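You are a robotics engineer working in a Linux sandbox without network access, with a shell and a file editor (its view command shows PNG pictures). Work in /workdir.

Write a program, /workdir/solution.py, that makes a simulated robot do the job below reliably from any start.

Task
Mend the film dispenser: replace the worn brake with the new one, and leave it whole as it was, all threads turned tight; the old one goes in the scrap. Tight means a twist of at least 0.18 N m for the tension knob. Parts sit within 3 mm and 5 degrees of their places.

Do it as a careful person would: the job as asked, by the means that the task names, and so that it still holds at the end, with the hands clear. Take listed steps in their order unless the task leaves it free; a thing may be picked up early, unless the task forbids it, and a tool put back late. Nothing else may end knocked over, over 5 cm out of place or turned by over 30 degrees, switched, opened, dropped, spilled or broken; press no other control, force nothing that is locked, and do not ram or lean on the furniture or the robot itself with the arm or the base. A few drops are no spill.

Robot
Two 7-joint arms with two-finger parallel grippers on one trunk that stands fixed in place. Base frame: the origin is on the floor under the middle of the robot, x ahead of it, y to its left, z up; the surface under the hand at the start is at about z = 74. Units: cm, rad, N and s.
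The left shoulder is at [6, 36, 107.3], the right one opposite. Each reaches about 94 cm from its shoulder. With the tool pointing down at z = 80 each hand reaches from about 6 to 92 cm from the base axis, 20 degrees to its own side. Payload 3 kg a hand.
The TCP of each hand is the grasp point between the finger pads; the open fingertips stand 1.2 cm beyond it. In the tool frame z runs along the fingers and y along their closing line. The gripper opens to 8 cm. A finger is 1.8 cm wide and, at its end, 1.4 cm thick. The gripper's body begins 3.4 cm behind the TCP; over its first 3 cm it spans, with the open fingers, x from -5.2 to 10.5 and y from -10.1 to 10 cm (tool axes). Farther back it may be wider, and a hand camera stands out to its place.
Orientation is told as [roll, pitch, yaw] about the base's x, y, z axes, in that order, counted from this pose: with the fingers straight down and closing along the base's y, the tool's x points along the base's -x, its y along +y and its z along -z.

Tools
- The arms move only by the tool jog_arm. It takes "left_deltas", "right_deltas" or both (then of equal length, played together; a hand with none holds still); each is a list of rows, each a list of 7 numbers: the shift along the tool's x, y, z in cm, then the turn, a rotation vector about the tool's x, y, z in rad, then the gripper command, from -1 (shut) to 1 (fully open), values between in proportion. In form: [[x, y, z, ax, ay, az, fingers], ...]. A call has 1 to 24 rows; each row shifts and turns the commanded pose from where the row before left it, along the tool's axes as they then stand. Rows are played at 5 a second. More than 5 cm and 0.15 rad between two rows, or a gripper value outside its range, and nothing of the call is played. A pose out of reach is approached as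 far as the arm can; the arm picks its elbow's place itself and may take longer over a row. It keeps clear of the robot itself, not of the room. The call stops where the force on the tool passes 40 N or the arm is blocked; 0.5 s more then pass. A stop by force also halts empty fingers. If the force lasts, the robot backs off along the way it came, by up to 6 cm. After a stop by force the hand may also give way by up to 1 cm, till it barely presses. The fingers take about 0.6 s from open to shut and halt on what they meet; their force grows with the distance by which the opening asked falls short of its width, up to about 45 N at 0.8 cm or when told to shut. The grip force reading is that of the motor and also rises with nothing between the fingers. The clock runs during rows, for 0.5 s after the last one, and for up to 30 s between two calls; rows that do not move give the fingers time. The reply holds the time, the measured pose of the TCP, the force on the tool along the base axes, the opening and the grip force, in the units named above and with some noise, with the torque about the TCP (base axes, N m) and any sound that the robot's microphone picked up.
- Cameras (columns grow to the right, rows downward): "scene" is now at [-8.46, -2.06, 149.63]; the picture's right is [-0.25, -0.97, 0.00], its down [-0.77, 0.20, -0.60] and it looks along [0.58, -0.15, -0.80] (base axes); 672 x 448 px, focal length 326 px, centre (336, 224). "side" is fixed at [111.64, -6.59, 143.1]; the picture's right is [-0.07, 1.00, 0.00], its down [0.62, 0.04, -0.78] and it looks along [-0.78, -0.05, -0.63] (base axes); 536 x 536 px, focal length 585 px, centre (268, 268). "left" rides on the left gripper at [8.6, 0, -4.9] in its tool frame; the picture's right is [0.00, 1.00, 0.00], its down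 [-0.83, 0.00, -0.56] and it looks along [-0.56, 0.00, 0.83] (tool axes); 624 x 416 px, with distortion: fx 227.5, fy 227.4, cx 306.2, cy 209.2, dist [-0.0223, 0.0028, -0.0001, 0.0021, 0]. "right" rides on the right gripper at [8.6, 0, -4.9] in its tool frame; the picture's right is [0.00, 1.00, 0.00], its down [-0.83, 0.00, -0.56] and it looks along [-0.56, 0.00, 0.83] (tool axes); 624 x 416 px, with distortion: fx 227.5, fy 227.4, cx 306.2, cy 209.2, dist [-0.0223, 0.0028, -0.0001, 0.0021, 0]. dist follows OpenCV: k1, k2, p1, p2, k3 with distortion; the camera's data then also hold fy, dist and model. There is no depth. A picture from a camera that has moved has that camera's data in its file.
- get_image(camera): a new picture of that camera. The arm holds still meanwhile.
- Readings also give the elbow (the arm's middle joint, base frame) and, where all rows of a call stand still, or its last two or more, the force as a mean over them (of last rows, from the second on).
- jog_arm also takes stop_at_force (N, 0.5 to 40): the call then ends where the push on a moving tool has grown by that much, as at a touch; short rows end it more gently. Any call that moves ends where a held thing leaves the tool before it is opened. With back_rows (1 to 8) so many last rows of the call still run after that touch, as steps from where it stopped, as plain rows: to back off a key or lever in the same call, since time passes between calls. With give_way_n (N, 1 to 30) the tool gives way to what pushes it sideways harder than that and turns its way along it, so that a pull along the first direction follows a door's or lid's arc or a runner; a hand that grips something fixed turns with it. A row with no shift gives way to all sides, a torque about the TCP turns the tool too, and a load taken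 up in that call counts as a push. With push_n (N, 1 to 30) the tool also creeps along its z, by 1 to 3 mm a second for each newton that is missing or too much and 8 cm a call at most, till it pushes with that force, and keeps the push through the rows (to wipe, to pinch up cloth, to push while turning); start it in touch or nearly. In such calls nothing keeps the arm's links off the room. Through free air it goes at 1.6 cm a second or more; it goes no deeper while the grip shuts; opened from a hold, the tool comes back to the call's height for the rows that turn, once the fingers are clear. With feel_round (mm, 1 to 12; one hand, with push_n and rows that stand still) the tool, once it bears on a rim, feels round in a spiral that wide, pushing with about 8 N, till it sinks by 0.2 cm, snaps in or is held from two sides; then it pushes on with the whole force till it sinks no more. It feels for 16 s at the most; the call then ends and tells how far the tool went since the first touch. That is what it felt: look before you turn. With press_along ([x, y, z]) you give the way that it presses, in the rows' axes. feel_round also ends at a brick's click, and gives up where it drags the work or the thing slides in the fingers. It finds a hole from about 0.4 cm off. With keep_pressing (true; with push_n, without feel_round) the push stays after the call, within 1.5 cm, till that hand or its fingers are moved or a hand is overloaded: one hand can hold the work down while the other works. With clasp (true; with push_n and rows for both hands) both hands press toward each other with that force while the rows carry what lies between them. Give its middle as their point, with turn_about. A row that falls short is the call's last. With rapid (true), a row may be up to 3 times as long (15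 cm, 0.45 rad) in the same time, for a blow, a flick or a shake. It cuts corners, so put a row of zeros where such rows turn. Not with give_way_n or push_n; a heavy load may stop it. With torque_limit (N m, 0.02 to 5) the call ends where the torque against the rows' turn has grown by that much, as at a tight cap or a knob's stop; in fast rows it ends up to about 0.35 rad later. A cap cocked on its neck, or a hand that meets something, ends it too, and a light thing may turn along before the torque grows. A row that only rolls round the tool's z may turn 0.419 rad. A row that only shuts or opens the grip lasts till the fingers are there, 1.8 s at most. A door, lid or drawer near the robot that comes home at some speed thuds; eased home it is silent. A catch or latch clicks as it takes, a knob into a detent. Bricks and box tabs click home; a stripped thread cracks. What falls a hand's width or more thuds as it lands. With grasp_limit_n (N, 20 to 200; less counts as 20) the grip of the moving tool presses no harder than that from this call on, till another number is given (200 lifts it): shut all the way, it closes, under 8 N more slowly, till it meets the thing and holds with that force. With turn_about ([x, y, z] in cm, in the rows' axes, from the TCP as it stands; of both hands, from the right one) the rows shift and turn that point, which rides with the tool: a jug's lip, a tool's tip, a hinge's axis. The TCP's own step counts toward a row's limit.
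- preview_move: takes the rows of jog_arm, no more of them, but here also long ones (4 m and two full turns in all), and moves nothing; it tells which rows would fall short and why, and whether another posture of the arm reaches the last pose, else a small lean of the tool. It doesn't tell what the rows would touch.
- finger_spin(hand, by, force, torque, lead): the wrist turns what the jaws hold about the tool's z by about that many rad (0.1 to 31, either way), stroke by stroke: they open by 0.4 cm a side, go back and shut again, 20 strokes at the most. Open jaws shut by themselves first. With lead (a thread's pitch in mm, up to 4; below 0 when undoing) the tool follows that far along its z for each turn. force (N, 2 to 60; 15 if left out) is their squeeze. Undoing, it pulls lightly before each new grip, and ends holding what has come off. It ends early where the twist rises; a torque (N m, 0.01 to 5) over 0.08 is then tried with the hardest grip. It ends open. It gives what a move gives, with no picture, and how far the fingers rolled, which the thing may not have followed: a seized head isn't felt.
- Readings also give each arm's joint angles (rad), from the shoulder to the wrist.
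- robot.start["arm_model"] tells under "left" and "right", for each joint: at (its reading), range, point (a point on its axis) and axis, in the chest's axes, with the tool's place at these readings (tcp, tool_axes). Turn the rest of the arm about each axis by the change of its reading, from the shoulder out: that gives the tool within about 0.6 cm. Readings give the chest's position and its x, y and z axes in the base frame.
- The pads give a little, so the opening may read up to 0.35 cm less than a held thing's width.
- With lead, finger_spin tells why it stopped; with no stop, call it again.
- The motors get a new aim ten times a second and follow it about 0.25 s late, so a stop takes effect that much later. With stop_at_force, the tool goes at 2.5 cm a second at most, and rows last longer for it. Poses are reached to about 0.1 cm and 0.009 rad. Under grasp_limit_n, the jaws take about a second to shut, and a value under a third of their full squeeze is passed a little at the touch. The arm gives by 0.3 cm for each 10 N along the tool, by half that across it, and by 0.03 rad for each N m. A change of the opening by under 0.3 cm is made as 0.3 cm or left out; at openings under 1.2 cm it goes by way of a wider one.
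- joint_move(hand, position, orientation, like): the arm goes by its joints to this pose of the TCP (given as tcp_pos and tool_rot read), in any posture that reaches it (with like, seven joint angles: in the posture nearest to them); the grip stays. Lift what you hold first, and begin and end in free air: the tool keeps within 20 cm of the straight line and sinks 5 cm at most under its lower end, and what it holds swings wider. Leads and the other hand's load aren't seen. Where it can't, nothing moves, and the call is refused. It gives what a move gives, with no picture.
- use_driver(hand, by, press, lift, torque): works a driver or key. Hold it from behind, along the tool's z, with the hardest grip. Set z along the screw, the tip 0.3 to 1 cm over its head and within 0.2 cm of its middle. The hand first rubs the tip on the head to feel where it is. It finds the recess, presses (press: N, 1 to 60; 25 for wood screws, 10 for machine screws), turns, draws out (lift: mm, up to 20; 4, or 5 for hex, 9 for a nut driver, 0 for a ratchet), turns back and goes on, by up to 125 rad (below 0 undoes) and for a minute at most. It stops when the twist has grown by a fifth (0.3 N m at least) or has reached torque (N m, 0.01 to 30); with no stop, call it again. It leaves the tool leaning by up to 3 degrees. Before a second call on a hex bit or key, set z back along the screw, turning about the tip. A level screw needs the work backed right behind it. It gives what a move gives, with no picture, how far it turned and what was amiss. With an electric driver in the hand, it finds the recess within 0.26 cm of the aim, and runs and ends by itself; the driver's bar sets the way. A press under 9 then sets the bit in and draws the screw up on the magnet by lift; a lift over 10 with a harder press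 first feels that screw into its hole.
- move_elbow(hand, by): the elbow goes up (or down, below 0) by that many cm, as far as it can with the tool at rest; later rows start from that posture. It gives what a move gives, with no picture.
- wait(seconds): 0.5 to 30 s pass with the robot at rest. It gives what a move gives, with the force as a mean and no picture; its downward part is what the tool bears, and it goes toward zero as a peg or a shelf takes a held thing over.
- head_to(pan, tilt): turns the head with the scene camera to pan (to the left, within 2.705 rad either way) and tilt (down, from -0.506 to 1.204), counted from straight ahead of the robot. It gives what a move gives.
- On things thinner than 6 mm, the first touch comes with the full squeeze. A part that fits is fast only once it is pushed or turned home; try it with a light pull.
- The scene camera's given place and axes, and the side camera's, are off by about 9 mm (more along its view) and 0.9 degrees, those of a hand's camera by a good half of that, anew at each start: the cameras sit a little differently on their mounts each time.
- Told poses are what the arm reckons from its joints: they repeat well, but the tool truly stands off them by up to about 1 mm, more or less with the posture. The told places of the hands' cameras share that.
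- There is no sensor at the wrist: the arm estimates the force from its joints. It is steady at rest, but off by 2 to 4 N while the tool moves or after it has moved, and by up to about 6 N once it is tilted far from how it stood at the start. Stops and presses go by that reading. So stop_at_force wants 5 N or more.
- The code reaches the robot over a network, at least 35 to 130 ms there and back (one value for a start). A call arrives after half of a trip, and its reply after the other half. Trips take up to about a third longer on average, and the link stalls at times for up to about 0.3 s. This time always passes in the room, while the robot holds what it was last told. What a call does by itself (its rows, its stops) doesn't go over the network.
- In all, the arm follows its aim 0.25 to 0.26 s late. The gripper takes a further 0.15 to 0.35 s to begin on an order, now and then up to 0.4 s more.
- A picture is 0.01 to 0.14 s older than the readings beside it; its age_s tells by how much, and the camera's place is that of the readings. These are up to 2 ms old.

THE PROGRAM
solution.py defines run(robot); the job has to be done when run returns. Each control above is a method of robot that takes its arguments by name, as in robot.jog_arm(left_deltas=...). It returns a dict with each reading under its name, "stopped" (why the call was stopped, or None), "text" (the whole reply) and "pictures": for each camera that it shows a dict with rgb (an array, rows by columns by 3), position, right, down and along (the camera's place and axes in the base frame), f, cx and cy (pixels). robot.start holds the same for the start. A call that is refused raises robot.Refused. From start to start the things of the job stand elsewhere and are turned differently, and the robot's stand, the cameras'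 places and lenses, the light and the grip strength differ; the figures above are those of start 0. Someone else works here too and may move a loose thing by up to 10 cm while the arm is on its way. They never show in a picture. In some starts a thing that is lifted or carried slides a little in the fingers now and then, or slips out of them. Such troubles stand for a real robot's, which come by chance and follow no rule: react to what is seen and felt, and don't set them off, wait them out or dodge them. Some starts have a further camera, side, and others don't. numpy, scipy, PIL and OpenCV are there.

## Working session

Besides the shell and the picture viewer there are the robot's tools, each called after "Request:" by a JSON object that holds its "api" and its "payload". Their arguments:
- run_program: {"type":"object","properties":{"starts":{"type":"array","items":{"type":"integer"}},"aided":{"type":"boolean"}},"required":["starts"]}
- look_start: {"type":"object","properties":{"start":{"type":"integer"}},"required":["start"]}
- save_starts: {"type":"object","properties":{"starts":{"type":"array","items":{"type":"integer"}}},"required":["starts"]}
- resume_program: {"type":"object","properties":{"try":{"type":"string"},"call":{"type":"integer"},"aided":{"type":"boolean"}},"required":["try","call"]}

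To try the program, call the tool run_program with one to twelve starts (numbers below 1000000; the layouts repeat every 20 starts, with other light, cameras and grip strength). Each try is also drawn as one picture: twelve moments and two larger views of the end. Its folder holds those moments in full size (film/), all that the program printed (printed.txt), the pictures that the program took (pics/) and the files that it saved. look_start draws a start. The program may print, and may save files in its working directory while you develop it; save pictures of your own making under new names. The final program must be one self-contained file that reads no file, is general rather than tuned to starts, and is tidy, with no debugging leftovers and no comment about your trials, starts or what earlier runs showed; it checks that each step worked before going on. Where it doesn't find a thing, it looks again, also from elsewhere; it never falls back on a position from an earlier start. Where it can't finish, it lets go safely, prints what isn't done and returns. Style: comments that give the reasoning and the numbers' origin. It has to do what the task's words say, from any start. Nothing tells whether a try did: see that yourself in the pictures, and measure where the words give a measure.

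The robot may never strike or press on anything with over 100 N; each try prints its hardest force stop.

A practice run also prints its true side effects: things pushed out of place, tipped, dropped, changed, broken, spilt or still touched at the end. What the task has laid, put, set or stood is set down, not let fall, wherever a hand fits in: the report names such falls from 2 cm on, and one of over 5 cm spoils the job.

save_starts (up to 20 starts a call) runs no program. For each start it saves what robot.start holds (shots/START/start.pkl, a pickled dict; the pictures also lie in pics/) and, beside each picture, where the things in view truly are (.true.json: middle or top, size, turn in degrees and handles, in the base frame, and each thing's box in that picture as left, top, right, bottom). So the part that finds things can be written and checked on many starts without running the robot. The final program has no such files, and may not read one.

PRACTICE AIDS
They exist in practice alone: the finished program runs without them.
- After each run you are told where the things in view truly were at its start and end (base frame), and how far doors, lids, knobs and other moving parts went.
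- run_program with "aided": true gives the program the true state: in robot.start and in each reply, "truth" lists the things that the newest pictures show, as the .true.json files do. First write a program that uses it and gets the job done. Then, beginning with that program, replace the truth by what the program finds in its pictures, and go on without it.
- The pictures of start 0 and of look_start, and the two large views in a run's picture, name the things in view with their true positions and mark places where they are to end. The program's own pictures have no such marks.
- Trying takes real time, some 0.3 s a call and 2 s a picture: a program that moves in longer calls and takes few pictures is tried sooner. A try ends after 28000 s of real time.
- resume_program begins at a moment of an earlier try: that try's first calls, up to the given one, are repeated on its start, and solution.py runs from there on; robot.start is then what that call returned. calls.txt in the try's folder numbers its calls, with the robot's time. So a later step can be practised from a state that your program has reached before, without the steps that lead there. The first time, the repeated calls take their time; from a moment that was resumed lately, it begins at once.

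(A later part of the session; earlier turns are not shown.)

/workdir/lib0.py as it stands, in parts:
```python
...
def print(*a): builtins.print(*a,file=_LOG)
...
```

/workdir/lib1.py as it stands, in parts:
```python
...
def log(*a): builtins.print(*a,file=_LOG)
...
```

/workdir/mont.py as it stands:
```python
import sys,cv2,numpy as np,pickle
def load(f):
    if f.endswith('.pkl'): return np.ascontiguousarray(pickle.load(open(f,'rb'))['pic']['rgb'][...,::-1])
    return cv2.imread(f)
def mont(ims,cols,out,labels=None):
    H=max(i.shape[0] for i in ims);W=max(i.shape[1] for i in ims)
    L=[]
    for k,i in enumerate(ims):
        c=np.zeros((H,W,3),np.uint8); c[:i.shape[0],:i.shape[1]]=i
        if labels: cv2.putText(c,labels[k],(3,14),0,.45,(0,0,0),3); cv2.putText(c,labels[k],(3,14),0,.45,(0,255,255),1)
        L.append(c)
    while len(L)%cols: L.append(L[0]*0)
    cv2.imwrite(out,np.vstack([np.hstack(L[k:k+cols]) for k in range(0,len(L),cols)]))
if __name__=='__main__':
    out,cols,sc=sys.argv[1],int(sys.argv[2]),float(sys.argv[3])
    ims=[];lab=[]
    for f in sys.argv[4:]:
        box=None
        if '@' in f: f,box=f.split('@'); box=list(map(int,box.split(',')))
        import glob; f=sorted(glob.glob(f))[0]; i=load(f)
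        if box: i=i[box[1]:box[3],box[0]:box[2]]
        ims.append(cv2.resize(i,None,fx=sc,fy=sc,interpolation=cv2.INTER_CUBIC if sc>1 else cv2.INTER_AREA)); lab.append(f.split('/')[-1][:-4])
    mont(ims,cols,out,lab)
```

```bash
cd /workdir; mkdir -p v; python3 mont.py v/a.png 3 1 runs/012_start16/p0*.pkl; python3 mont.py v/b.png 3 1 runs/012_start16/p1*.pkl; ls runs/012_start*/
```

```text
runs/012_start1/:
calls.txt
film
film.png
log.txt
p00_scene.pkl
p01_cal.pkl
p02_cal.pkl
p03_cal.pkl
p04_cal.pkl
p05_cal.pkl
p06_cal.pkl
p07_find.pkl
p08_find.pkl
p09_find.pkl
p10_held.pkl
p11_carried.pkl
p12_scene.pkl
pics
printed.txt
solution.py

runs/012_start12/:
calls.txt
film
film.png
log.txt
p00_scene.pkl
p01_cal.pkl
p02_cal.pkl
p03_cal.pkl
p04_cal.pkl
p05_cal.pkl
p06_cal.pkl
p07_find.pkl
p08_find.pkl
p09_find.pkl
p10_held.pkl
p11_carried.pkl
p12_scene.pkl
pics
printed.txt
solution.py

runs/012_start16/:
calls.txt
film
film.png
log.txt
p00_scene.pkl
p01_cal.pkl
p02_cal.pkl
p03_cal.pkl
p04_cal.pkl
p05_cal.pkl
p06_cal.pkl
p07_find.pkl
p08_find.pkl
p09_find.pkl
p10_held.pkl
p11_carried.pkl
p12_scene.pkl
pics
printed.txt
solution.py

runs/012_start3/:
film
film.png
log.txt
pics
printed.txt
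solution.py

runs/012_start5/:
calls.txt
film
film.png
log.txt
p00_scene.pkl
p01_cal.pkl
p02_cal.pkl
p03_cal.pkl
p04_cal.pkl
p05_cal.pkl
p06_cal.pkl
p07_find.pkl
p08_find.pkl
p09_find.pkl
p10_held.pkl
p11_carried.pkl
p12_scene.pkl
pics
printed.txt
solution.py

runs/012_start8/:
calls.txt
film
film.png
log.txt
p00_scene.pkl
p01_cal.pkl
p02_cal.pkl
p03_cal.pkl
p04_cal.pkl
p05_cal.pkl
p06_cal.pkl
pics
printed.txt
solution.py
```

View /workdir/v/a.png

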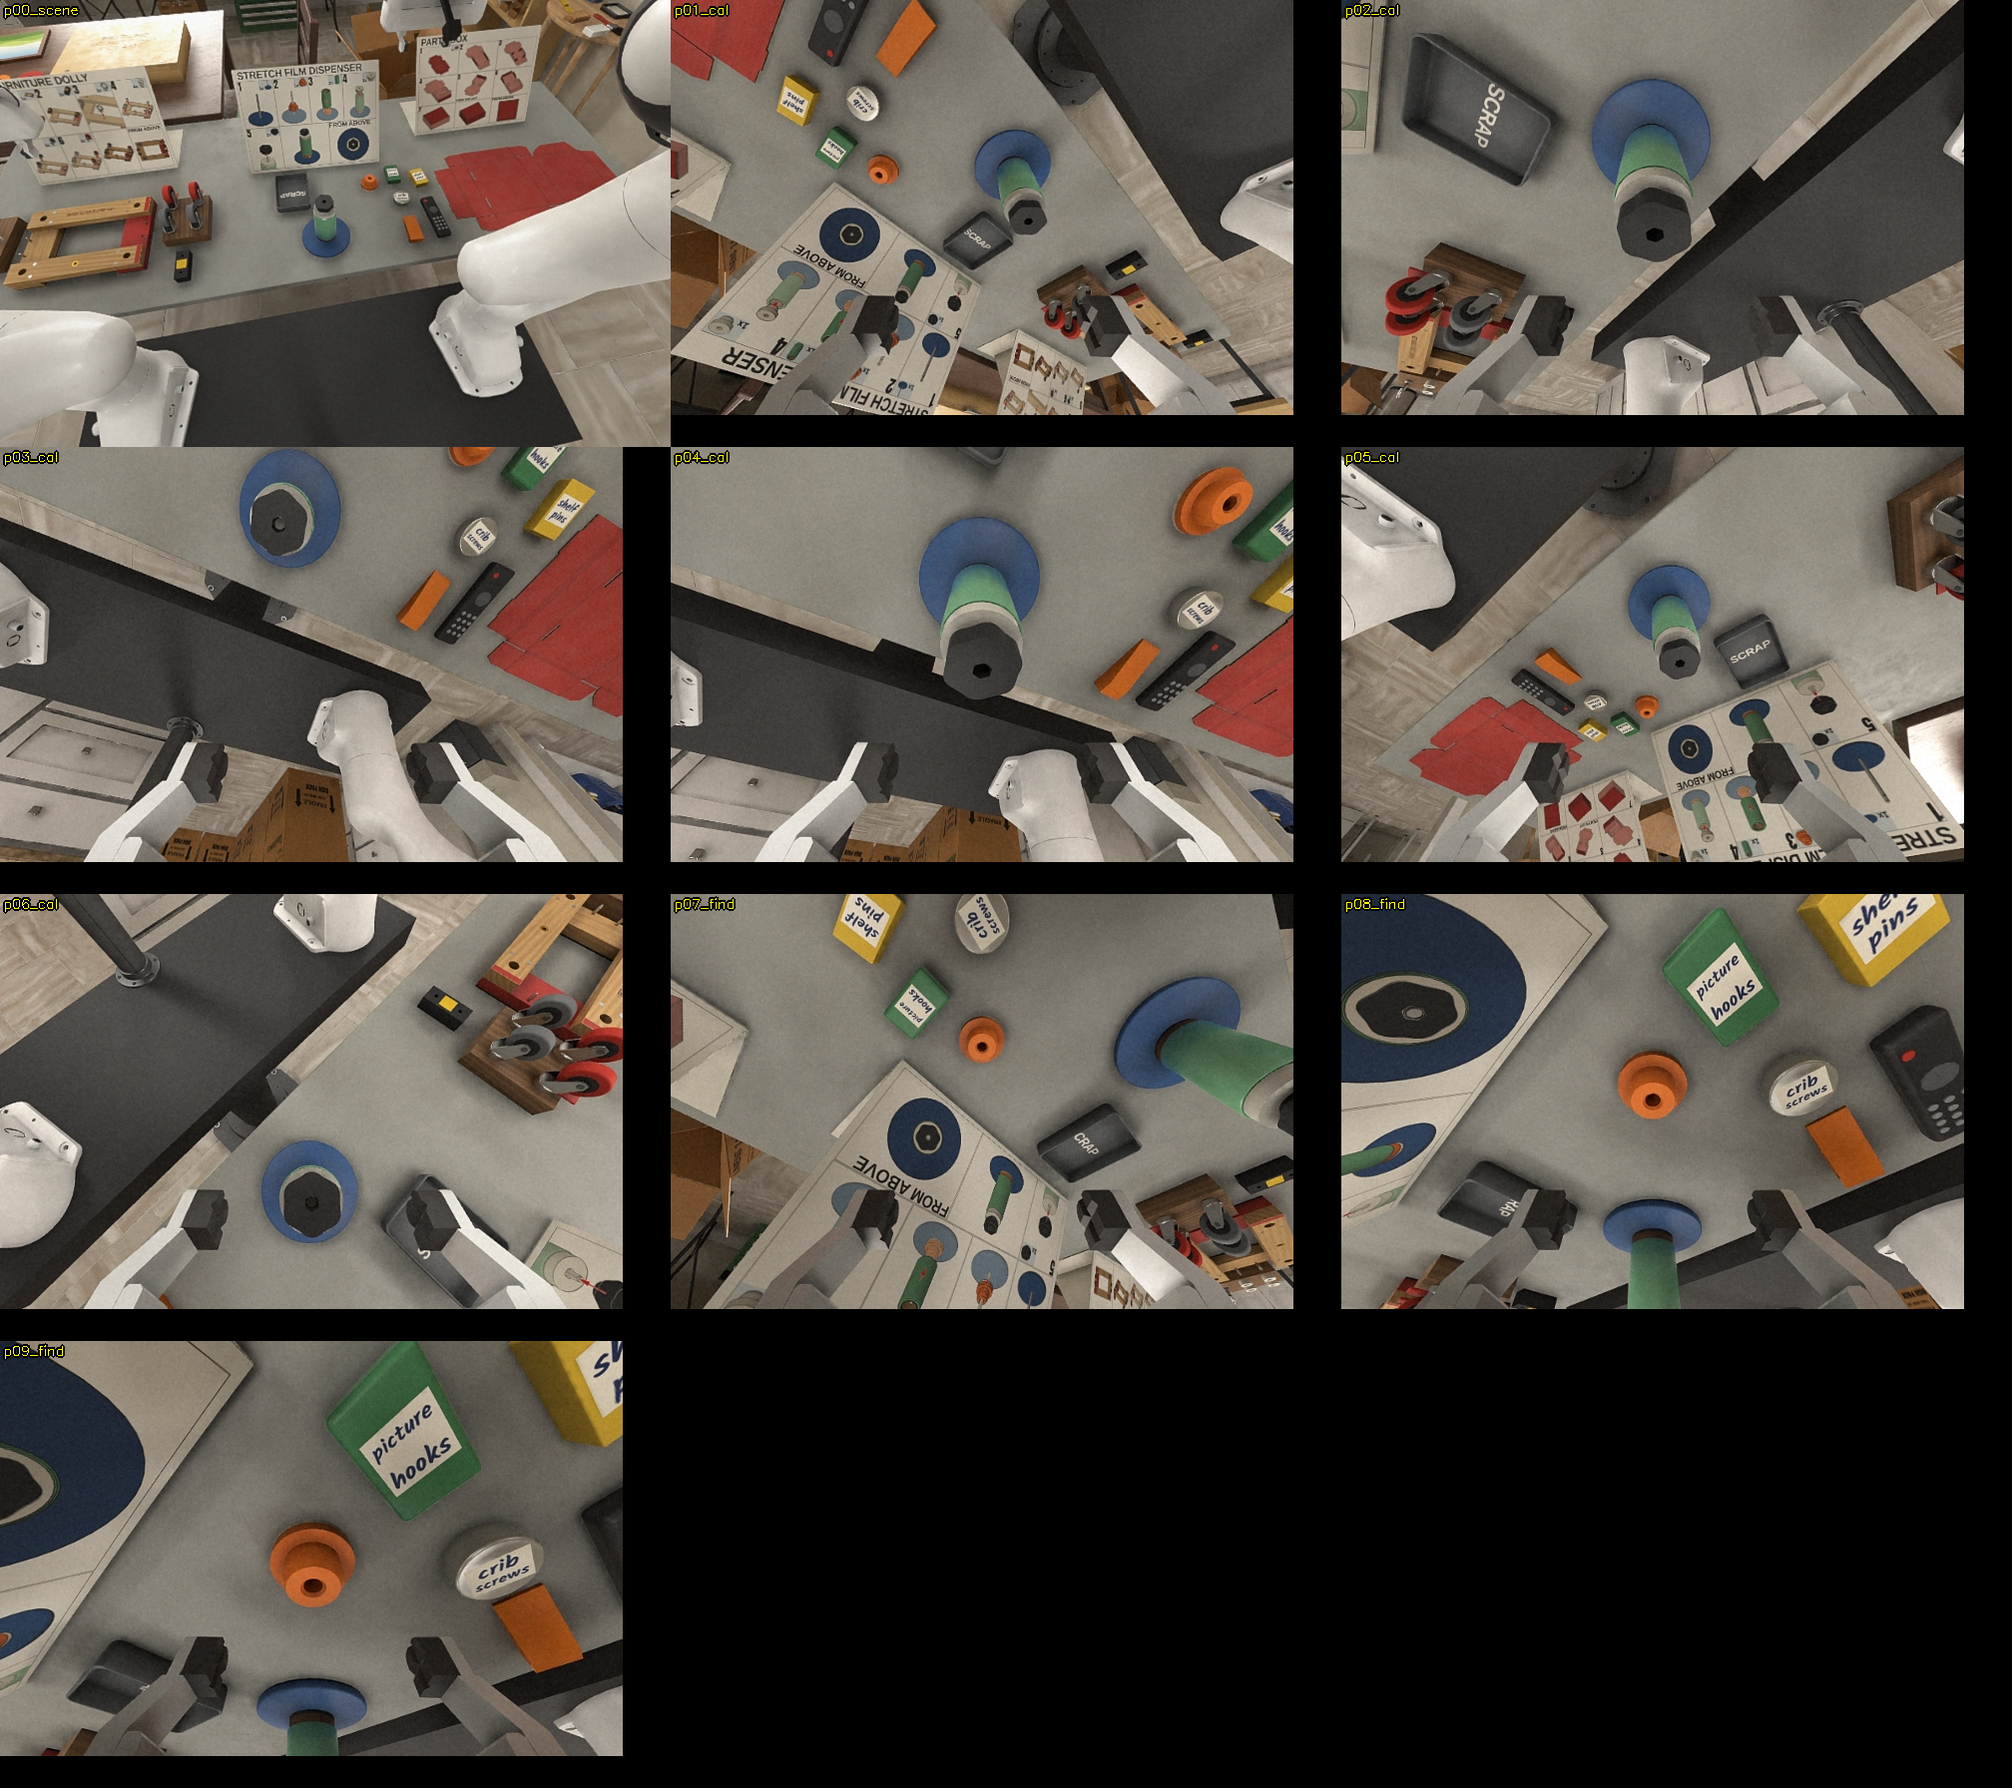

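View /workdir/start0/pics/000_scene.png

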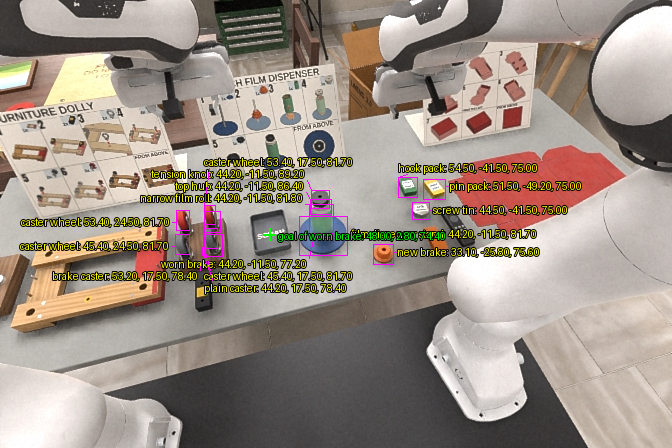

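```bash
cd /workdir; python3 - <<'E'
import cv2,pickle,numpy as np
from mont import mont
ims=[];lab=[]
for s in range(20):
    d=pickle.load(open(f'shots/{s}/start.pkl','rb'))
    i=np.ascontiguousarray(d['pictures']['scene']['rgb'][...,::-1])
    ims.append(cv2.resize(i[40:360,60:620],None,fx=.85,fy=.85,interpolation=cv2.INTER_AREA)); lab.append(str(s))
mont(ims,4,'v/a.png',lab)
d=pickle.load(open('shots/0/start.pkl','rb'))
print(d.keys()); print({k:(v if k!='rgb' else v.shape) for k,v in d['pictures']['right'].items()}); print({k:(v if k!='rgb' else v.shape) for k,v in d['pictures']['scene'].items()})
p=pickle.load(open('runs/012_start16/p09_find.pkl','rb'))
print({k:(v if k!='rgb' else v.shape) for k,v in p['pic'].items()})
for t in p['truth']: print(t)
print(p['last'].keys())
E
```

```text
dict_keys(['stopped', 'text', 'clock', 'left_tcp_pos', 'left_tool_rot', 'left_force', 'left_wrist_torque', 'left_gripper_width', 'left_grasp_force', 'left_joint angles', 'left_elbow', 'right_tcp_pos', 'right_tool_rot', 'right_force', 'right_wrist_torque', 'right_gripper_width', 'right_grasp_force', 'right_joint angles', 'right_elbow', 'chest position', 'chest axes', 'head pan, tilt', 'pictures', 'arm_model'])
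{'position': array([ 42.61, -36.38, 110.58]), 'right': array([-1.3e-03,  1.0e+00, -8.0e-04]), 'down': array([0.8265, 0.0015, 0.5629]), 'along': array([ 5.629e-01,  1.000e-04, -8.265e-01]), 'f': 227.5, 'cx': 306.2, 'cy': 209.2, 'fy': 227.4, 'dist': array([-0.0223,  0.0028, -0.0001,  0.0021,  0.    ]), 'model': 'radial', 'age_s': 0.083, 'rgb': (416, 624, 3)}
{'position': array([ -8.46,  -2.06, 149.63]), 'right': array([-0.2507, -0.9681,  0.    ]), 'down': array([-0.7714,  0.1998, -0.6042]), 'along': array([ 0.5849, -0.1515, -0.7968]), 'f': 325.8, 'cx': 336.0, 'cy': 224.0, 'age_s': 0.091, 'rgb': (448, 672, 3)}
{'position': array([ 58.36, -29.7 ,  86.87]), 'right': array([-7.173e-01, -6.967e-01,  3.000e-04]), 'down': array([-0.5757,  0.593 ,  0.5629]), 'along': array([-0.3923,  0.4037, -0.8265]), 'f': 227.5, 'cx': 306.2, 'cy': 209.2, 'fy': 227.4, 'dist': array([-0.0223,  0.0028, -0.0001,  0.0021,  0.    ]), 'model': 'radial', 'age_s': 0.016, 'rgb': (416, 624, 3)}
{'name': 'film dispenser stand', 'centre': [36.1, -6.9, 81.7], 'size': [13.6, 13.6, 15.3], 'yaw': -77.0, 'tilt': 0, 'foot_top_z': [74.0, 89.3]}
{'name': 'new brake', 'centre': [52.5, -23.6, 75.6], 'size': [5.4, 5.4, 3.2], 'yaw': -11.0, 'tilt': 0, 'foot_top_z': [74.0, 77.2]}
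{'name': 'narrow film roll', 'centre': [36.1, -6.9, 81.8], 'size': [5.8, 5.8, 10.0], 'yaw': -77.0, 'tilt': 0, 'foot_top_z': [76.8, 86.8]}
{'name': 'top hub', 'centre': [36.1, -6.9, 86.4], 'size': [5.4, 5.4, 3.2], 'yaw': -77.0, 'tilt': 0, 'foot_top_z': [84.8, 88.0]}
{'name': 'tension knob', 'centre': [36.1, -6.9, 89.2], 'size': [4.4, 4.4, 2.4], 'yaw': -77.0, 'tilt': 0, 'foot_top_z': [88.0, 90.4]}
{'name': 'worn brake', 'centre': [36.1, -6.9, 77.2], 'size': [5.4, 5.4, 3.2], 'yaw': -77.0, 'tilt': 0, 'foot_top_z': [75.6, 78.8]}
{'name': 'scrap', 'top': [52.8, 0.6, 74.4], 'size': [9.0, 12.0], 'yaw': -92.0}
{'name': 'hook pack', 'centre': [54.5, -31.5, 75.0], 'size': [4.2, 6.6, 2.1], 'yaw': -92.0, 'tilt': 0, 'foot_top_z': [74.0, 76.1]}
{'name': 'screw tin', 'centre': [44.5, -31.5, 75.0], 'size': [5.0, 5.0, 2.1], 'yaw': -100.0, 'tilt': 0, 'foot_top_z': [74.0, 76.1]}
{'name': 'pin pack', 'centre': [51.5, -39.2, 75.0], 'size': [4.0, 6.0, 2.0], 'yaw': -84.0, 'tilt': 0, 'foot_top_z': [74.0, 76.0]}
{'name': 'doorstop', 'centre': [34.0, -31.5, 75.1], 'size': [9.0, 3.6, 2.2], 'yaw': 175.0, 'tilt': 0, 'foot_top_z': [74.0, 76.2]}
{'name': 'remote', 'centre': [36.5, -39.2, 74.9], 'size': [4.0, 14.0, 1.9], 'yaw': -87.0, 'tilt': 0, 'foot_top_z': [74.0, 75.9]}
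{'name': 'dispenser leaflet', 'centre': [72.2, -8.6, 87.3], 'size': [42.0, 19.3, 26.5], 'yaw': -93.0, 'tilt': 0, 'foot_top_z': [74.0, 100.5]}
{'name': 'scrap tray', 'centre': [52.8, 0.6, 75.4], 'size': [10.0, 13.0, 2.8], 'yaw': 88.0, 'tilt': 0, 'foot_top_z': [74.0, 76.8]}
{'name': 'red parts box inner wall', 'centre': [44.5, -48.1, 74.1], 'handles': [[44.5, -46.3, 74.1]], 'moves': 'turns', 'axis': [1.0, 0.0, 0.0], 'pivot': [44.5, -50.7, 74.1], 'now': -0.0, 'shut_open': [90.0, 0.0]}
{'name': 'red parts box wall top', 'centre': [44.5, -51.0, 74.1], 'moves': 'turns', 'axis': [1.0, 0.0, 0.0], 'pivot': [44.5, -51.4, 74.1], 'now': -0.0, 'shut_open': [90.0, 0.0]}
dict_keys(['stopped', 'text', 'clock', 'left_tcp_pos', 'left_tool_rot', 'left_force', 'left_wrist_torque', 'left_gripper_width', 'left_grasp_force', 'left_joint angles', 'left_elbow', 'right_tcp_pos', 'right_tool_rot', 'right_force', 'right_wrist_torque', 'right_gripper_width', 'right_grasp_force', 'right_joint angles', 'right_elbow', 'chest position', 'chest axes', 'head pan, tilt', 'truth', 'arm_model', "left joints allow a turn about the tool's z of", 'taken', 'left_mean force', 'right_mean force', "right joints allow a turn about the tool's z of"])
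```

View /workdir/v/a.png

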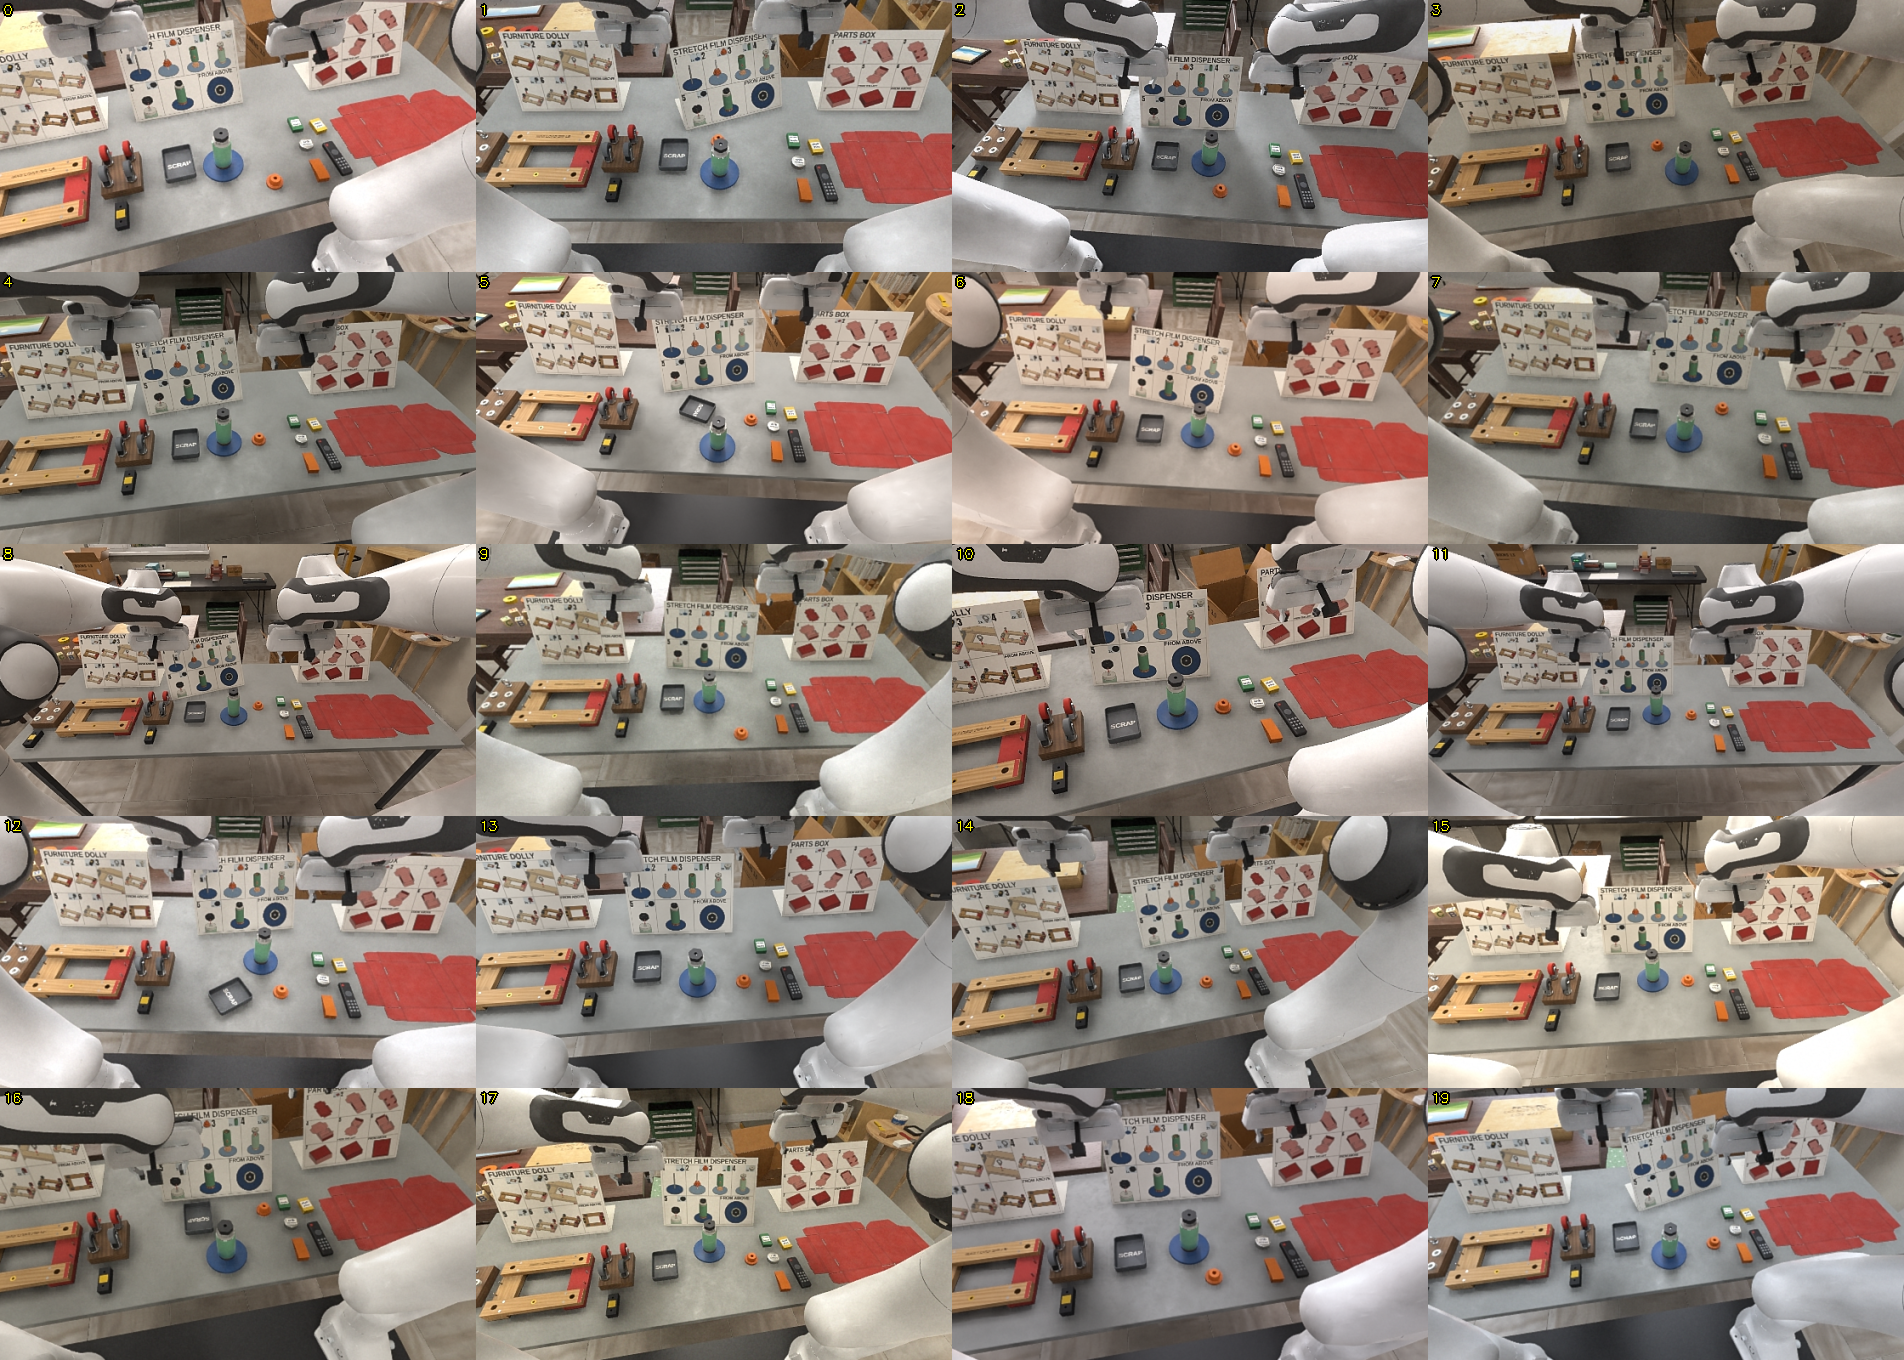

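```bash
cd /workdir; B=@156,116,456,416; python3 mont.py v/a.png 4 1.5 runs/008_start0/p31*$B runs/008_start0/p30*$B runs/008_start0/p19*$B runs/008_start0/p18*$B runs/008_start0/p11*$B runs/008_start0/p12*$B runs/008_start0/p00*$B runs/008_start0/p03*$B runs/008_start0/p25*$B runs/012_start16/p11*$B runs/008_start0/p10*$B runs/007_start0/p03*$B
```

```text
(no output)
```

View /workdir/v/a.png

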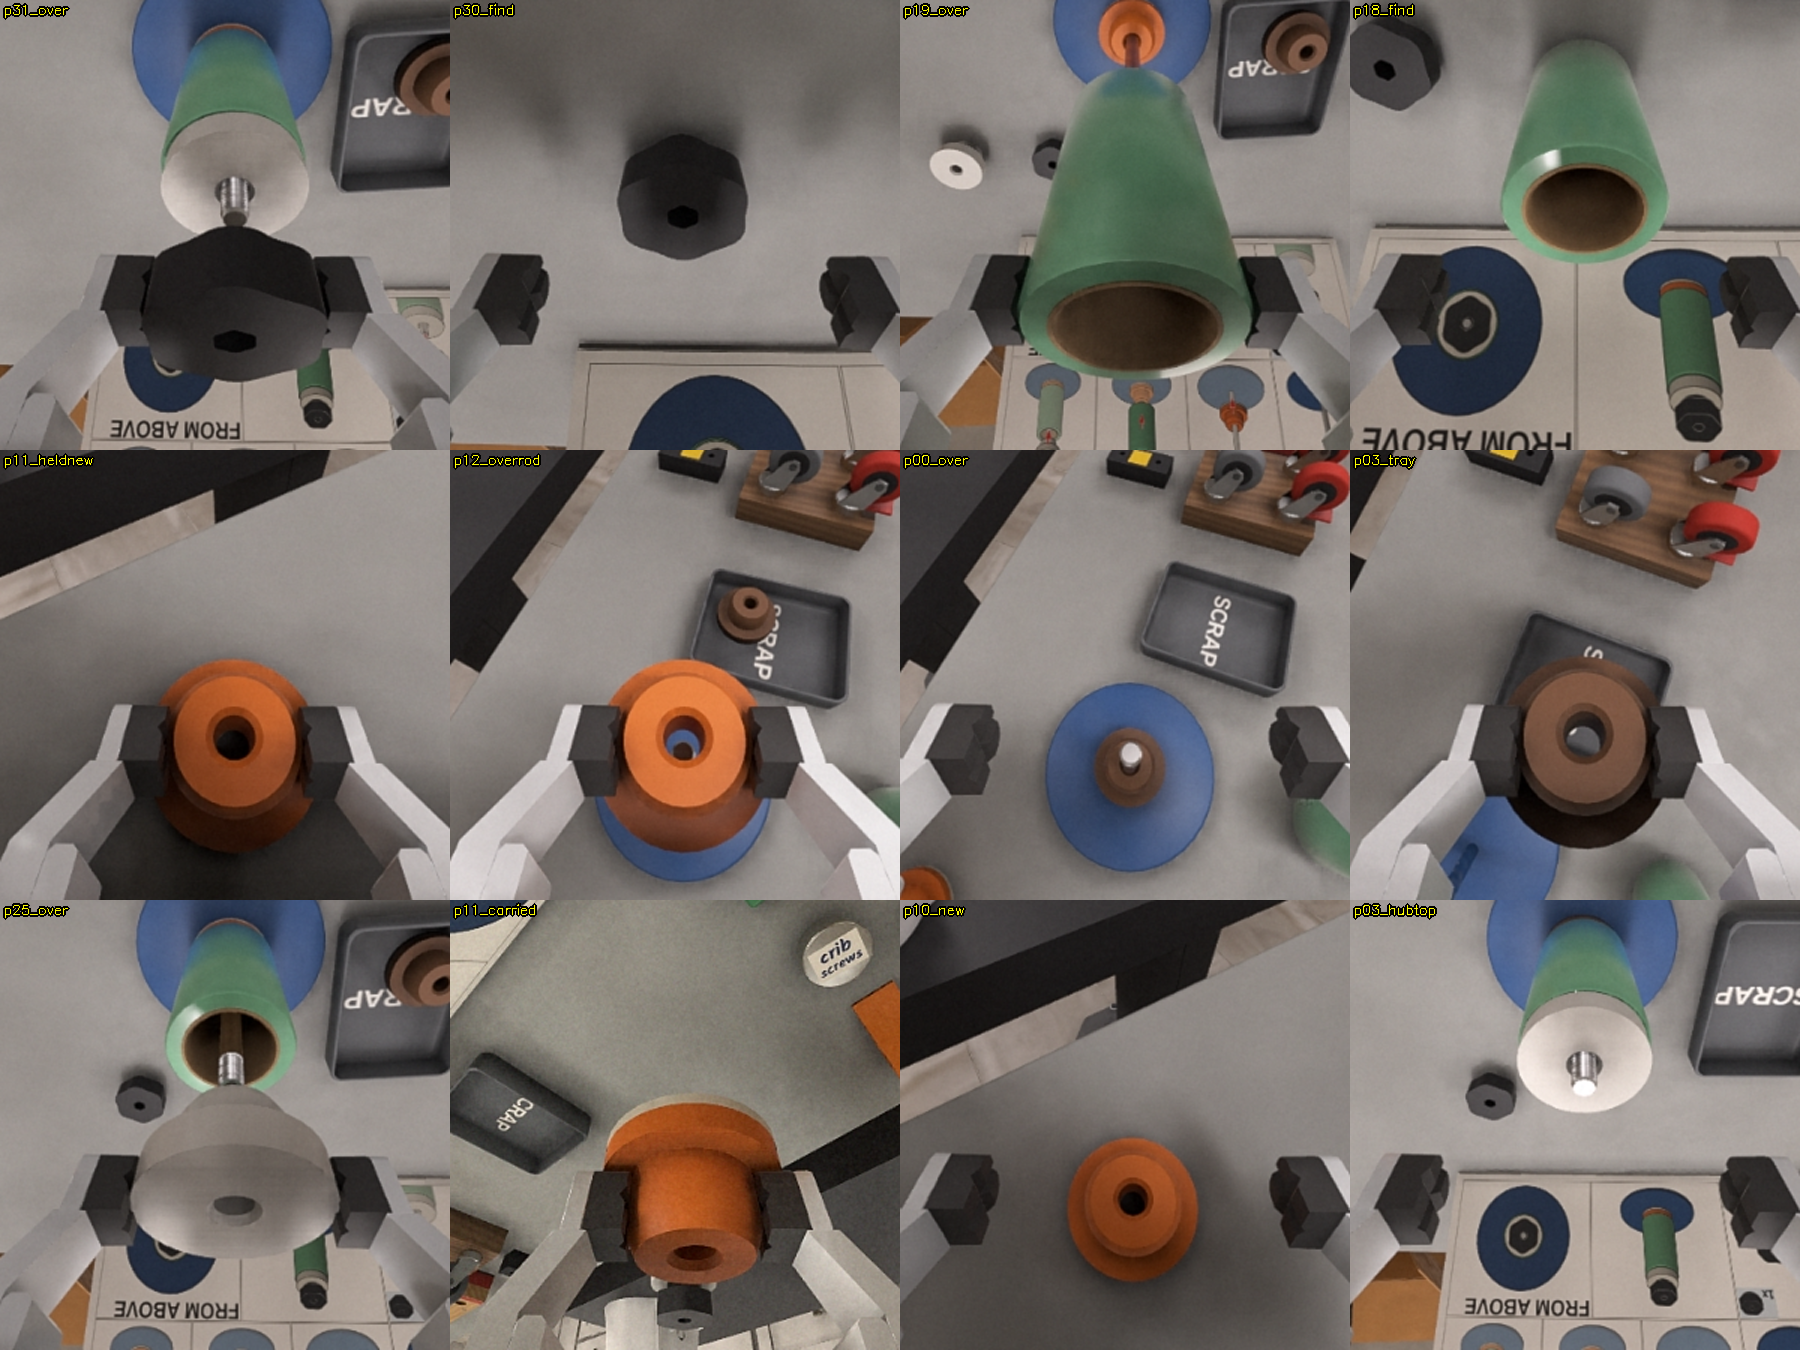

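```bash
cd /workdir; mkdir -p src; cat > src/a_base.py <<'E'
import cv2
import numpy as np
from scipy import ndimage
from scipy.spatial.transform import Rotation

UP = np.array([0.0, 0.0, 1.0])
FINGERS_DOWN = np.diag([-1.0, 1.0, -1.0])   # the tool's axes at roll = pitch = yaw = 0


def unit(v):
    return v / np.maximum(np.linalg.norm(v, axis=-1, keepdims=True), 1e-9)


def turn(rotvec):
    return cv2.Rodrigues(np.asarray(rotvec, float))[0]


def tool_axes(angles):
    return Rotation.from_euler('xyz', angles).as_matrix() @ FINGERS_DOWN


def level(angle):
    """The level unit vector(s) that point at this angle from the base's x."""
    return np.stack([np.cos(angle), np.sin(angle), np.zeros_like(angle)], -1)


def swing(a, b):
    """The smallest rotation that takes direction a to direction b."""
    cross = np.cross(a, b)
    return turn(unit(cross) * np.arctan2(np.linalg.norm(cross), a @ b))

E
cat > src/b_parts.py <<'E'

class Kind:
    """A round part: cylinders (radius, foot, top) along its axis, with its underside at 0."""

    def __init__(self, name, colour, cylinders, bore=0.0, lobes=0.0):
        self.name, self.colour, self.bore, self.lobes = name, colour, bore, lobes
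        self.cylinders = np.array(cylinders, float)
        self.radius = self.cylinders[:, 0].max()
        self.height = self.cylinders[:, 2].max()


DISC = Kind('stand', 'blue', [(6.8, 0, 1.6)])
ROD = Kind('rod', None, [(0.5, 1.6, 15.3)])
WORN = Kind('worn brake', 'brown', [(2.7, 0, 1.2), (1.8, 1.2, 2.9), (1.55, 2.9, 3.2)])
NEW = Kind('new brake', 'orange', [(2.7, 0.3, 1.2), (1.8, 1.2, 2.9), (1.55, 2.9, 3.2)])
ROLL = Kind('film roll', 'green', [(2.9, 0, 10)])
HUB = Kind('top hub', 'white', [(1.8, 0, 2), (2.7, 2, 3.2)])
KNOB = Kind('tension knob', 'black', [(1.5, 0, 0.6), (2.2, 0.6, 2.4)], lobes=0.045)
FINGER = Kind('finger', None, [(1.25, -1.0, 1.3), (1.6, -3.5, -1.0)])
SEAT = {DISC: 0, ROD: 0, WORN: 1.6, NEW: 1.6, ROLL: 2.8, HUB: 10.8, KNOB: 14.0}


class Body:
    """A part with a pose: the middle of its underside, and its axes (z is its own axis)."""

    def __init__(self, kind, foot, axes=np.eye(3)):
        self.kind, self.foot, self.axes = kind, np.array(foot, float), axes

    @property
    def axis(self):
        return self.axes[:, 2]

    def at(self, height):
        return self.foot + height * self.axis

    def moved(self, shift, rotation=np.eye(3), pivot=0.0):
        return Body(self.kind, pivot + rotation @ (self.foot - pivot) + shift, rotation @ self.axes)

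    def depth(self, eye, rays):
        """How far each unit ray from the eye goes till it meets this body (inf: never)."""
        r, low, high = self.kind.cylinders.T
        o, d = (eye - self.foot) @ self.axes, rays @ self.axes
        a = (d[:, :2] ** 2).sum(1)[:, None] + 1e-12
        b = (d[:, :2] @ o[:2])[:, None]
        root = b * b - a * (o[:2] @ o[:2] - r * r)
        half = np.sqrt(np.maximum(root, 0))
        caps = (np.array([low, high])[:, None] - o[2]) / (d[:, 2:] + 1e-12)
        near = np.maximum((-b - half) / a, caps.min(0))
        far = np.minimum((-b + half) / a, caps.max(0))
        return np.where((root > 0) & (near < far) & (near > 0), near, np.inf).min(1)

    def contour(self, eye):
        """Points on the rims and on the flanks' outlines, and a point just inside for each."""
        o = (eye - self.foot) @ self.axes
        rim = np.linspace(0, 2 * np.pi, 60, endpoint=False)
        rows = []
        for r, low, high in self.kind.cylinders:
            rows += [np.c_[rim, np.tile([r, z, 1, inward], (60, 1))]
                     for z, inward in ((low, 1), (high, -1))]
            if np.hypot(*o[:2]) > r and not self.kind.lobes:
                for side in (-1, 1):
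                    angle = np.arctan2(o[1], o[0]) + side * np.arccos(r / np.hypot(*o[:2]))
                    rows += [[[angle, r, z, 0, 0]] for z in np.arange(low + .2, high - .1, .3)]
        angle, r, z, on_rim, inward = np.vstack(rows).T
        out = level(angle)
        tangent = np.where(on_rim[:, None] > 0, np.cross(UP, out), UP)
        plain = out * r[:, None] + z[:, None] * UP
        lobed = plain + out * (r * self.kind.lobes * np.cos(6 * angle) * (r == self.kind.radius))[:, None]
        inner = plain - 0.1 * out + 0.1 * inward[:, None] * UP
        place = lambda p: p @ self.axes.T + self.foot
        return place(plain), place(lobed), place(inner), tangent @ self.axes.T


def stack(foot, kinds):
    """The stand at this place with these parts in their seats."""
    return [Body(kind, foot + SEAT[kind] * UP) for kind in (DISC, ROD, *kinds)]

E
cat > src/c_view.py <<'E'

class View:
    """A picture with its camera. mount is how far the camera sits off its told place."""

    def __init__(self, picture, mount=np.zeros(6), fingers=()):
        self.rgb = cv2.GaussianBlur(np.float32(picture['rgb']), (0, 0), 0.7)
        self.told_axes = np.column_stack([picture[k] for k in ('right', 'down', 'along')])
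        self.told_eye = np.array(picture['position'], float)
        self.focal = np.array([picture['f'], picture.get('fy', picture['f'])])
        self.centre = np.array([picture['cx'], picture['cy']])
        self.dist = np.array(picture.get('dist', np.zeros(5)), float)
        self.fingers = list(fingers)
        self.remount(mount)

    def remount(self, mount):
        self.mount = mount
        self.eye = self.told_eye + self.told_axes @ mount[:3]
        self.axes = self.told_axes @ turn(mount[3:])

    def project(self, points):
        """Pixels of base-frame points; those behind the camera land far outside."""
        local = (points - self.eye) @ self.axes
        x, y = np.moveaxis(np.clip(local[..., :2] / np.maximum(local[..., 2:], 1e-3), -3, 3), -1, 0)
        k1, k2, p1, p2, k3 = self.dist
        rr = np.minimum(x * x + y * y, 4)
        gain = 1 + rr * (k1 + rr * (k2 + rr * k3))
        bent = np.stack([x * gain + 2 * p1 * x * y + p2 * (rr + 2 * x * x),
                         y * gain + p1 * (rr + 2 * y * y) + 2 * p2 * x * y], -1)
        return np.where(local[..., 2:] > 0.5, bent * self.focal + self.centre, -1e3)

    def inside(self, pixels, margin=2):
        return ((pixels > margin) & (pixels < np.array(self.rgb.shape[1::-1]) - 1 - margin)).all(-1)

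    def sample(self, image, pixels):
        flat = np.float32(pixels.reshape(-1, 2))
        rows = np.resize(flat, (len(flat) // 1000 + 1, 1000, 2))    # remap limits its side lengths
        values = cv2.remap(image, rows, None, cv2.INTER_LINEAR)
        return values.reshape(-1, *image.shape[2:])[:len(flat)].reshape(pixels.shape[:-1] + image.shape[2:])

    def first_hit(self, points, bodies):
        """Which of the bodies shows in the direction of each point (-1: none), and how far off."""
        rays = unit(points - self.eye)
        depths = np.array([b.depth(self.eye, rays) for b in [*bodies, *self.fingers]])
        return np.where(np.isfinite(depths.min(0)), depths.argmin(0), -1), depths.min(0)

    def outline(self, index, bodies):
        """The visible outline of one of the bodies: points, and their outward normals in the picture."""
        plain, points, inner, tangent = bodies[index].contour(self.eye)
        out = unit(np.cross(tangent, plain - self.eye))
        out *= np.sign(((plain - inner) * out).sum(1))[:, None]
        within, depth = self.first_hit(plain - 0.03 * out, bodies)
        beyond = self.first_hit(plain + 0.08 * out, bodies)[0]
        pixels = self.project(points)
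        keep = ((within == index) & (beyond != index) & (beyond < len(bodies)) & self.inside(pixels, 8)
                & (depth > np.linalg.norm(plain - self.eye, axis=1) - 0.7))
        along = unit(self.project(points + 0.02 * tangent) - pixels)
        normal = along[:, ::-1] * [1, -1]
        normal *= np.sign(((self.project(points + 0.02 * out) - pixels) * normal).sum(1))[:, None]
        return points[keep], normal[keep]

    def edges(self, points, normals, colour, reach):
        """Along each normal, the nearest clear step out of this colour: its pixel and its weight."""
        steps = np.arange(-reach - 1, reach + 1.1, 0.5)
        pixels = self.project(points)
        lines = pixels[:, None] + steps[:, None] * normals[:, None]
        sideways = normals[:, None, ::-1] * [1, -1]
        rgb = sum(self.sample(self.rgb, lines + k * sideways) for k in (-1, 0, 1)) / 3
        slope = np.linalg.norm(rgb[:, 2:] - rgb[:, :-2], axis=2) / np.sqrt(rgb[:, 1:-1].mean(2) + 10)
        tint = np.log(rgb + 8) @ TINT[colour]
        slope *= tint[:, 2:] < tint[:, :-2]
        peak = (slope[:, 1:-1] >= slope[:, :-2]) & (slope[:, 1:-1] >= slope[:, 2:])
        score = peak * np.sqrt(slope[:, 1:-1]) * np.exp(-0.5 * (steps[2:-2] / reach) ** 2)
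        k, i = score.argmax(1), np.arange(len(points))
        a, b, c = slope[i, k], slope[i, k + 1], slope[i, k + 2]
        offset = steps[k + 2] + 0.25 * np.clip((a - c) / np.minimum(a - 2 * b + c, -1e-6), -1, 1)
        return pixels + offset[:, None] * normals, np.clip(b - 0.4, 0, 1) * peak[i, k]


TINT = {'blue': (-1, 0, 1), 'orange': (1, 0, -1), 'brown': (1, 0, -1), 'green': (-.7, 1, -.3),
        'white': (1, 0, 0), 'black': (-.3, -.3, -.4)}


def fit(views, bodies, shift, tilt=(0, 0, 0), axes=np.eye(3), mount=np.zeros(6), others=(),
        reaches=(8, 5, 3, 2, 2)):
    """Move the bodies, as one, till their outlines lie on the edges in the views."""
    spread = np.r_[shift, tilt, mount].astype(float)
    free = np.flatnonzero(spread)
    pivot = bodies[0].at(bodies[0].kind.height / 2)
    mounted = views[0].mount

    def apply(x):
        for view in views:
            view.remount(mounted + x[6:])
        return axes @ x[:3], turn(axes @ x[3:6])

    def misses(x):
        move, rotation = apply(x)
        return np.concatenate([((view.project(points @ rotation.T + pivot + move) - seen) * normals).sum(1)
                               for view, points, normals, seen, _ in matches])

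    x = np.zeros(12)
    for reach in reaches:
        move, rotation = apply(x)
        placed = [b.moved(move, rotation, pivot) for b in bodies]
        matches = []
        for view in views:
            for index, body in enumerate(placed):
                if body.kind.colour:
                    points, normals = view.outline(index, [*placed, *others])
                    if len(points):
                        matches.append((view, (points - pivot - move) @ rotation, normals,
                                        *view.edges(points, normals, body.kind.colour, reach)))
        if not matches:
            apply(0 * x)
            return bodies, 0.0
        clear = np.concatenate([m[4] for m in matches])
        slopes = np.column_stack([misses(x + 1e-3 * spread * np.eye(12)[i]) for i in free])
        slopes = (slopes - misses(x)[:, None]) / 1e-3
        for _ in range(4):
            miss = misses(x)
            weight = clear / (1 + (miss / (0.3 * reach)) ** 2) / 2.0
            x[free] -= spread[free] * np.linalg.solve(
                slopes.T @ (slopes * weight[:, None]) + np.eye(len(free)),
                slopes.T @ (weight * miss) + x[free] / spread[free])
    miss = misses(x)
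    fit.last = (matches, miss)
    return [b.moved(*apply(x), pivot) for b in bodies], float(np.mean((abs(miss) < 1.2) * (clear > 0)))

E
cat > dv.py <<'E'
# offline helpers
import pickle,glob,sys,os,time
from mont import mont
for _f in sorted(glob.glob('/workdir/src/[a-g]_*.py')): exec(compile(open(_f).read(),_f,'exec'))
np.set_printoptions(precision=2,suppress=True,linewidth=160)
NAMES={DISC:'film dispenser stand',ROD:'film dispenser stand',WORN:'worn brake',NEW:'new brake',ROLL:'narrow film roll',HUB:'top hub',KNOB:'tension knob'}
def load(f,mount=np.zeros(6)):
    d=pickle.load(open(sorted(glob.glob(f))[0],'rb')); L=d['last']; fg=[]
    tcp=np.array(L['right_tcp_pos']); R=tool_axes(L['right_tool_rot']); w=L['right_gripper_width']
    if 'dist' in d['pic']: fg=[Body(FINGER,tcp+R[:,1]*s*(w/2+.8),R) for s in(-1,1)]
    else: mount=np.zeros(6)
    v=View(d['pic'],mount,fg); v.truth={t['name']:t for t in d['truth'] or []}; v.tcp=tcp; v.R=R; v.w=w; v.raw=d['pic']['rgb']; v.d=d; v.name=os.path.basename(sorted(glob.glob(f))[0])[:-4]
    return v
def true_body(v,k):
    t=v.truth[NAMES[k]]; return Body(k,np.array(t['centre'])-[0,0,t['size'][2]/2],turn([0,0,np.radians(t['yaw'])]))
def draw(v,bodies,others=(),sc=3,pad=15,edges=True):
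    im=cv2.resize(np.ascontiguousarray(v.raw[...,::-1]),None,fx=sc,fy=sc,interpolation=cv2.INTER_CUBIC); P=[]
    for i,b in enumerate(bodies):
        if not b.kind.colour: continue
        p,n=v.outline(i,[*bodies,*others])
        if not len(p): continue
        px=v.project(p); P.append(px)
        for q in px: cv2.circle(im,tuple(np.int32((q+.5)*sc*4-2)),4,(0,255,255),-1,cv2.LINE_AA,2)
    if not P: return im[:50,:50]
    P=np.vstack(P); a=np.maximum(P.min(0)-pad,0).astype(int)*sc; b=(P.max(0)+pad).astype(int)*sc
    return im[a[1]:b[1],a[0]:b[0]]
E
cat > t.py <<'E'
from dv import *
ims=[]
for s in (1,5,8,12,16):
    vs=[load(f) for f in sorted(glob.glob(f'runs/012_start{s}/p*_cal.pkl'))]
    T=true_body(vs[0],DISC).foot
    t=time.time()
    B=stack(T+[.3,-.3,0],[WORN,ROLL,HUB,KNOB])
    B,q=fit(vs,B,(1,1,.5),mount=[.5]*3+[.01]*3,reaches=(20,14,8,5,3,2,2))
    print(s,q,B[0].foot-T,vs[0].mount[:3],np.degrees(vs[0].mount[3:]),time.time()-t)
    if s==16: ims=[draw(v,B) for v in vs]
mont(ims,3,'v/a.png')
E
python3 t.py
```

```text
1 0.8485329103885805 [-0.11  0.04 -0.02] [ 0.18 -0.56 -0.7 ] [ 0.12 -0.03 -0.18] 0.4427070617675781
5 0.8424821002386634 [-0.   -0.11 -0.03] [ 0.   -0.47 -1.45] [-0.55 -0.22 -0.38] 0.43863582611083984
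8 0.730800323362975 [ 0.25 -0.17 -0.07] [ 0.35 -0.05  0.15] [0.02 0.3  0.53] 0.43755006790161133
12 0.80703125 [ 0.1   0.02 -0.07] [ 0.31 -0.57 -0.33] [-0.41 -0.16 -0.19] 0.44440364837646484
16 0.7569944044764189 [-0.05  0.1  -0.03] [-0.45 -0.51 -0.07] [-0.22 -0.16 -0.06] 0.4333467483520508
```

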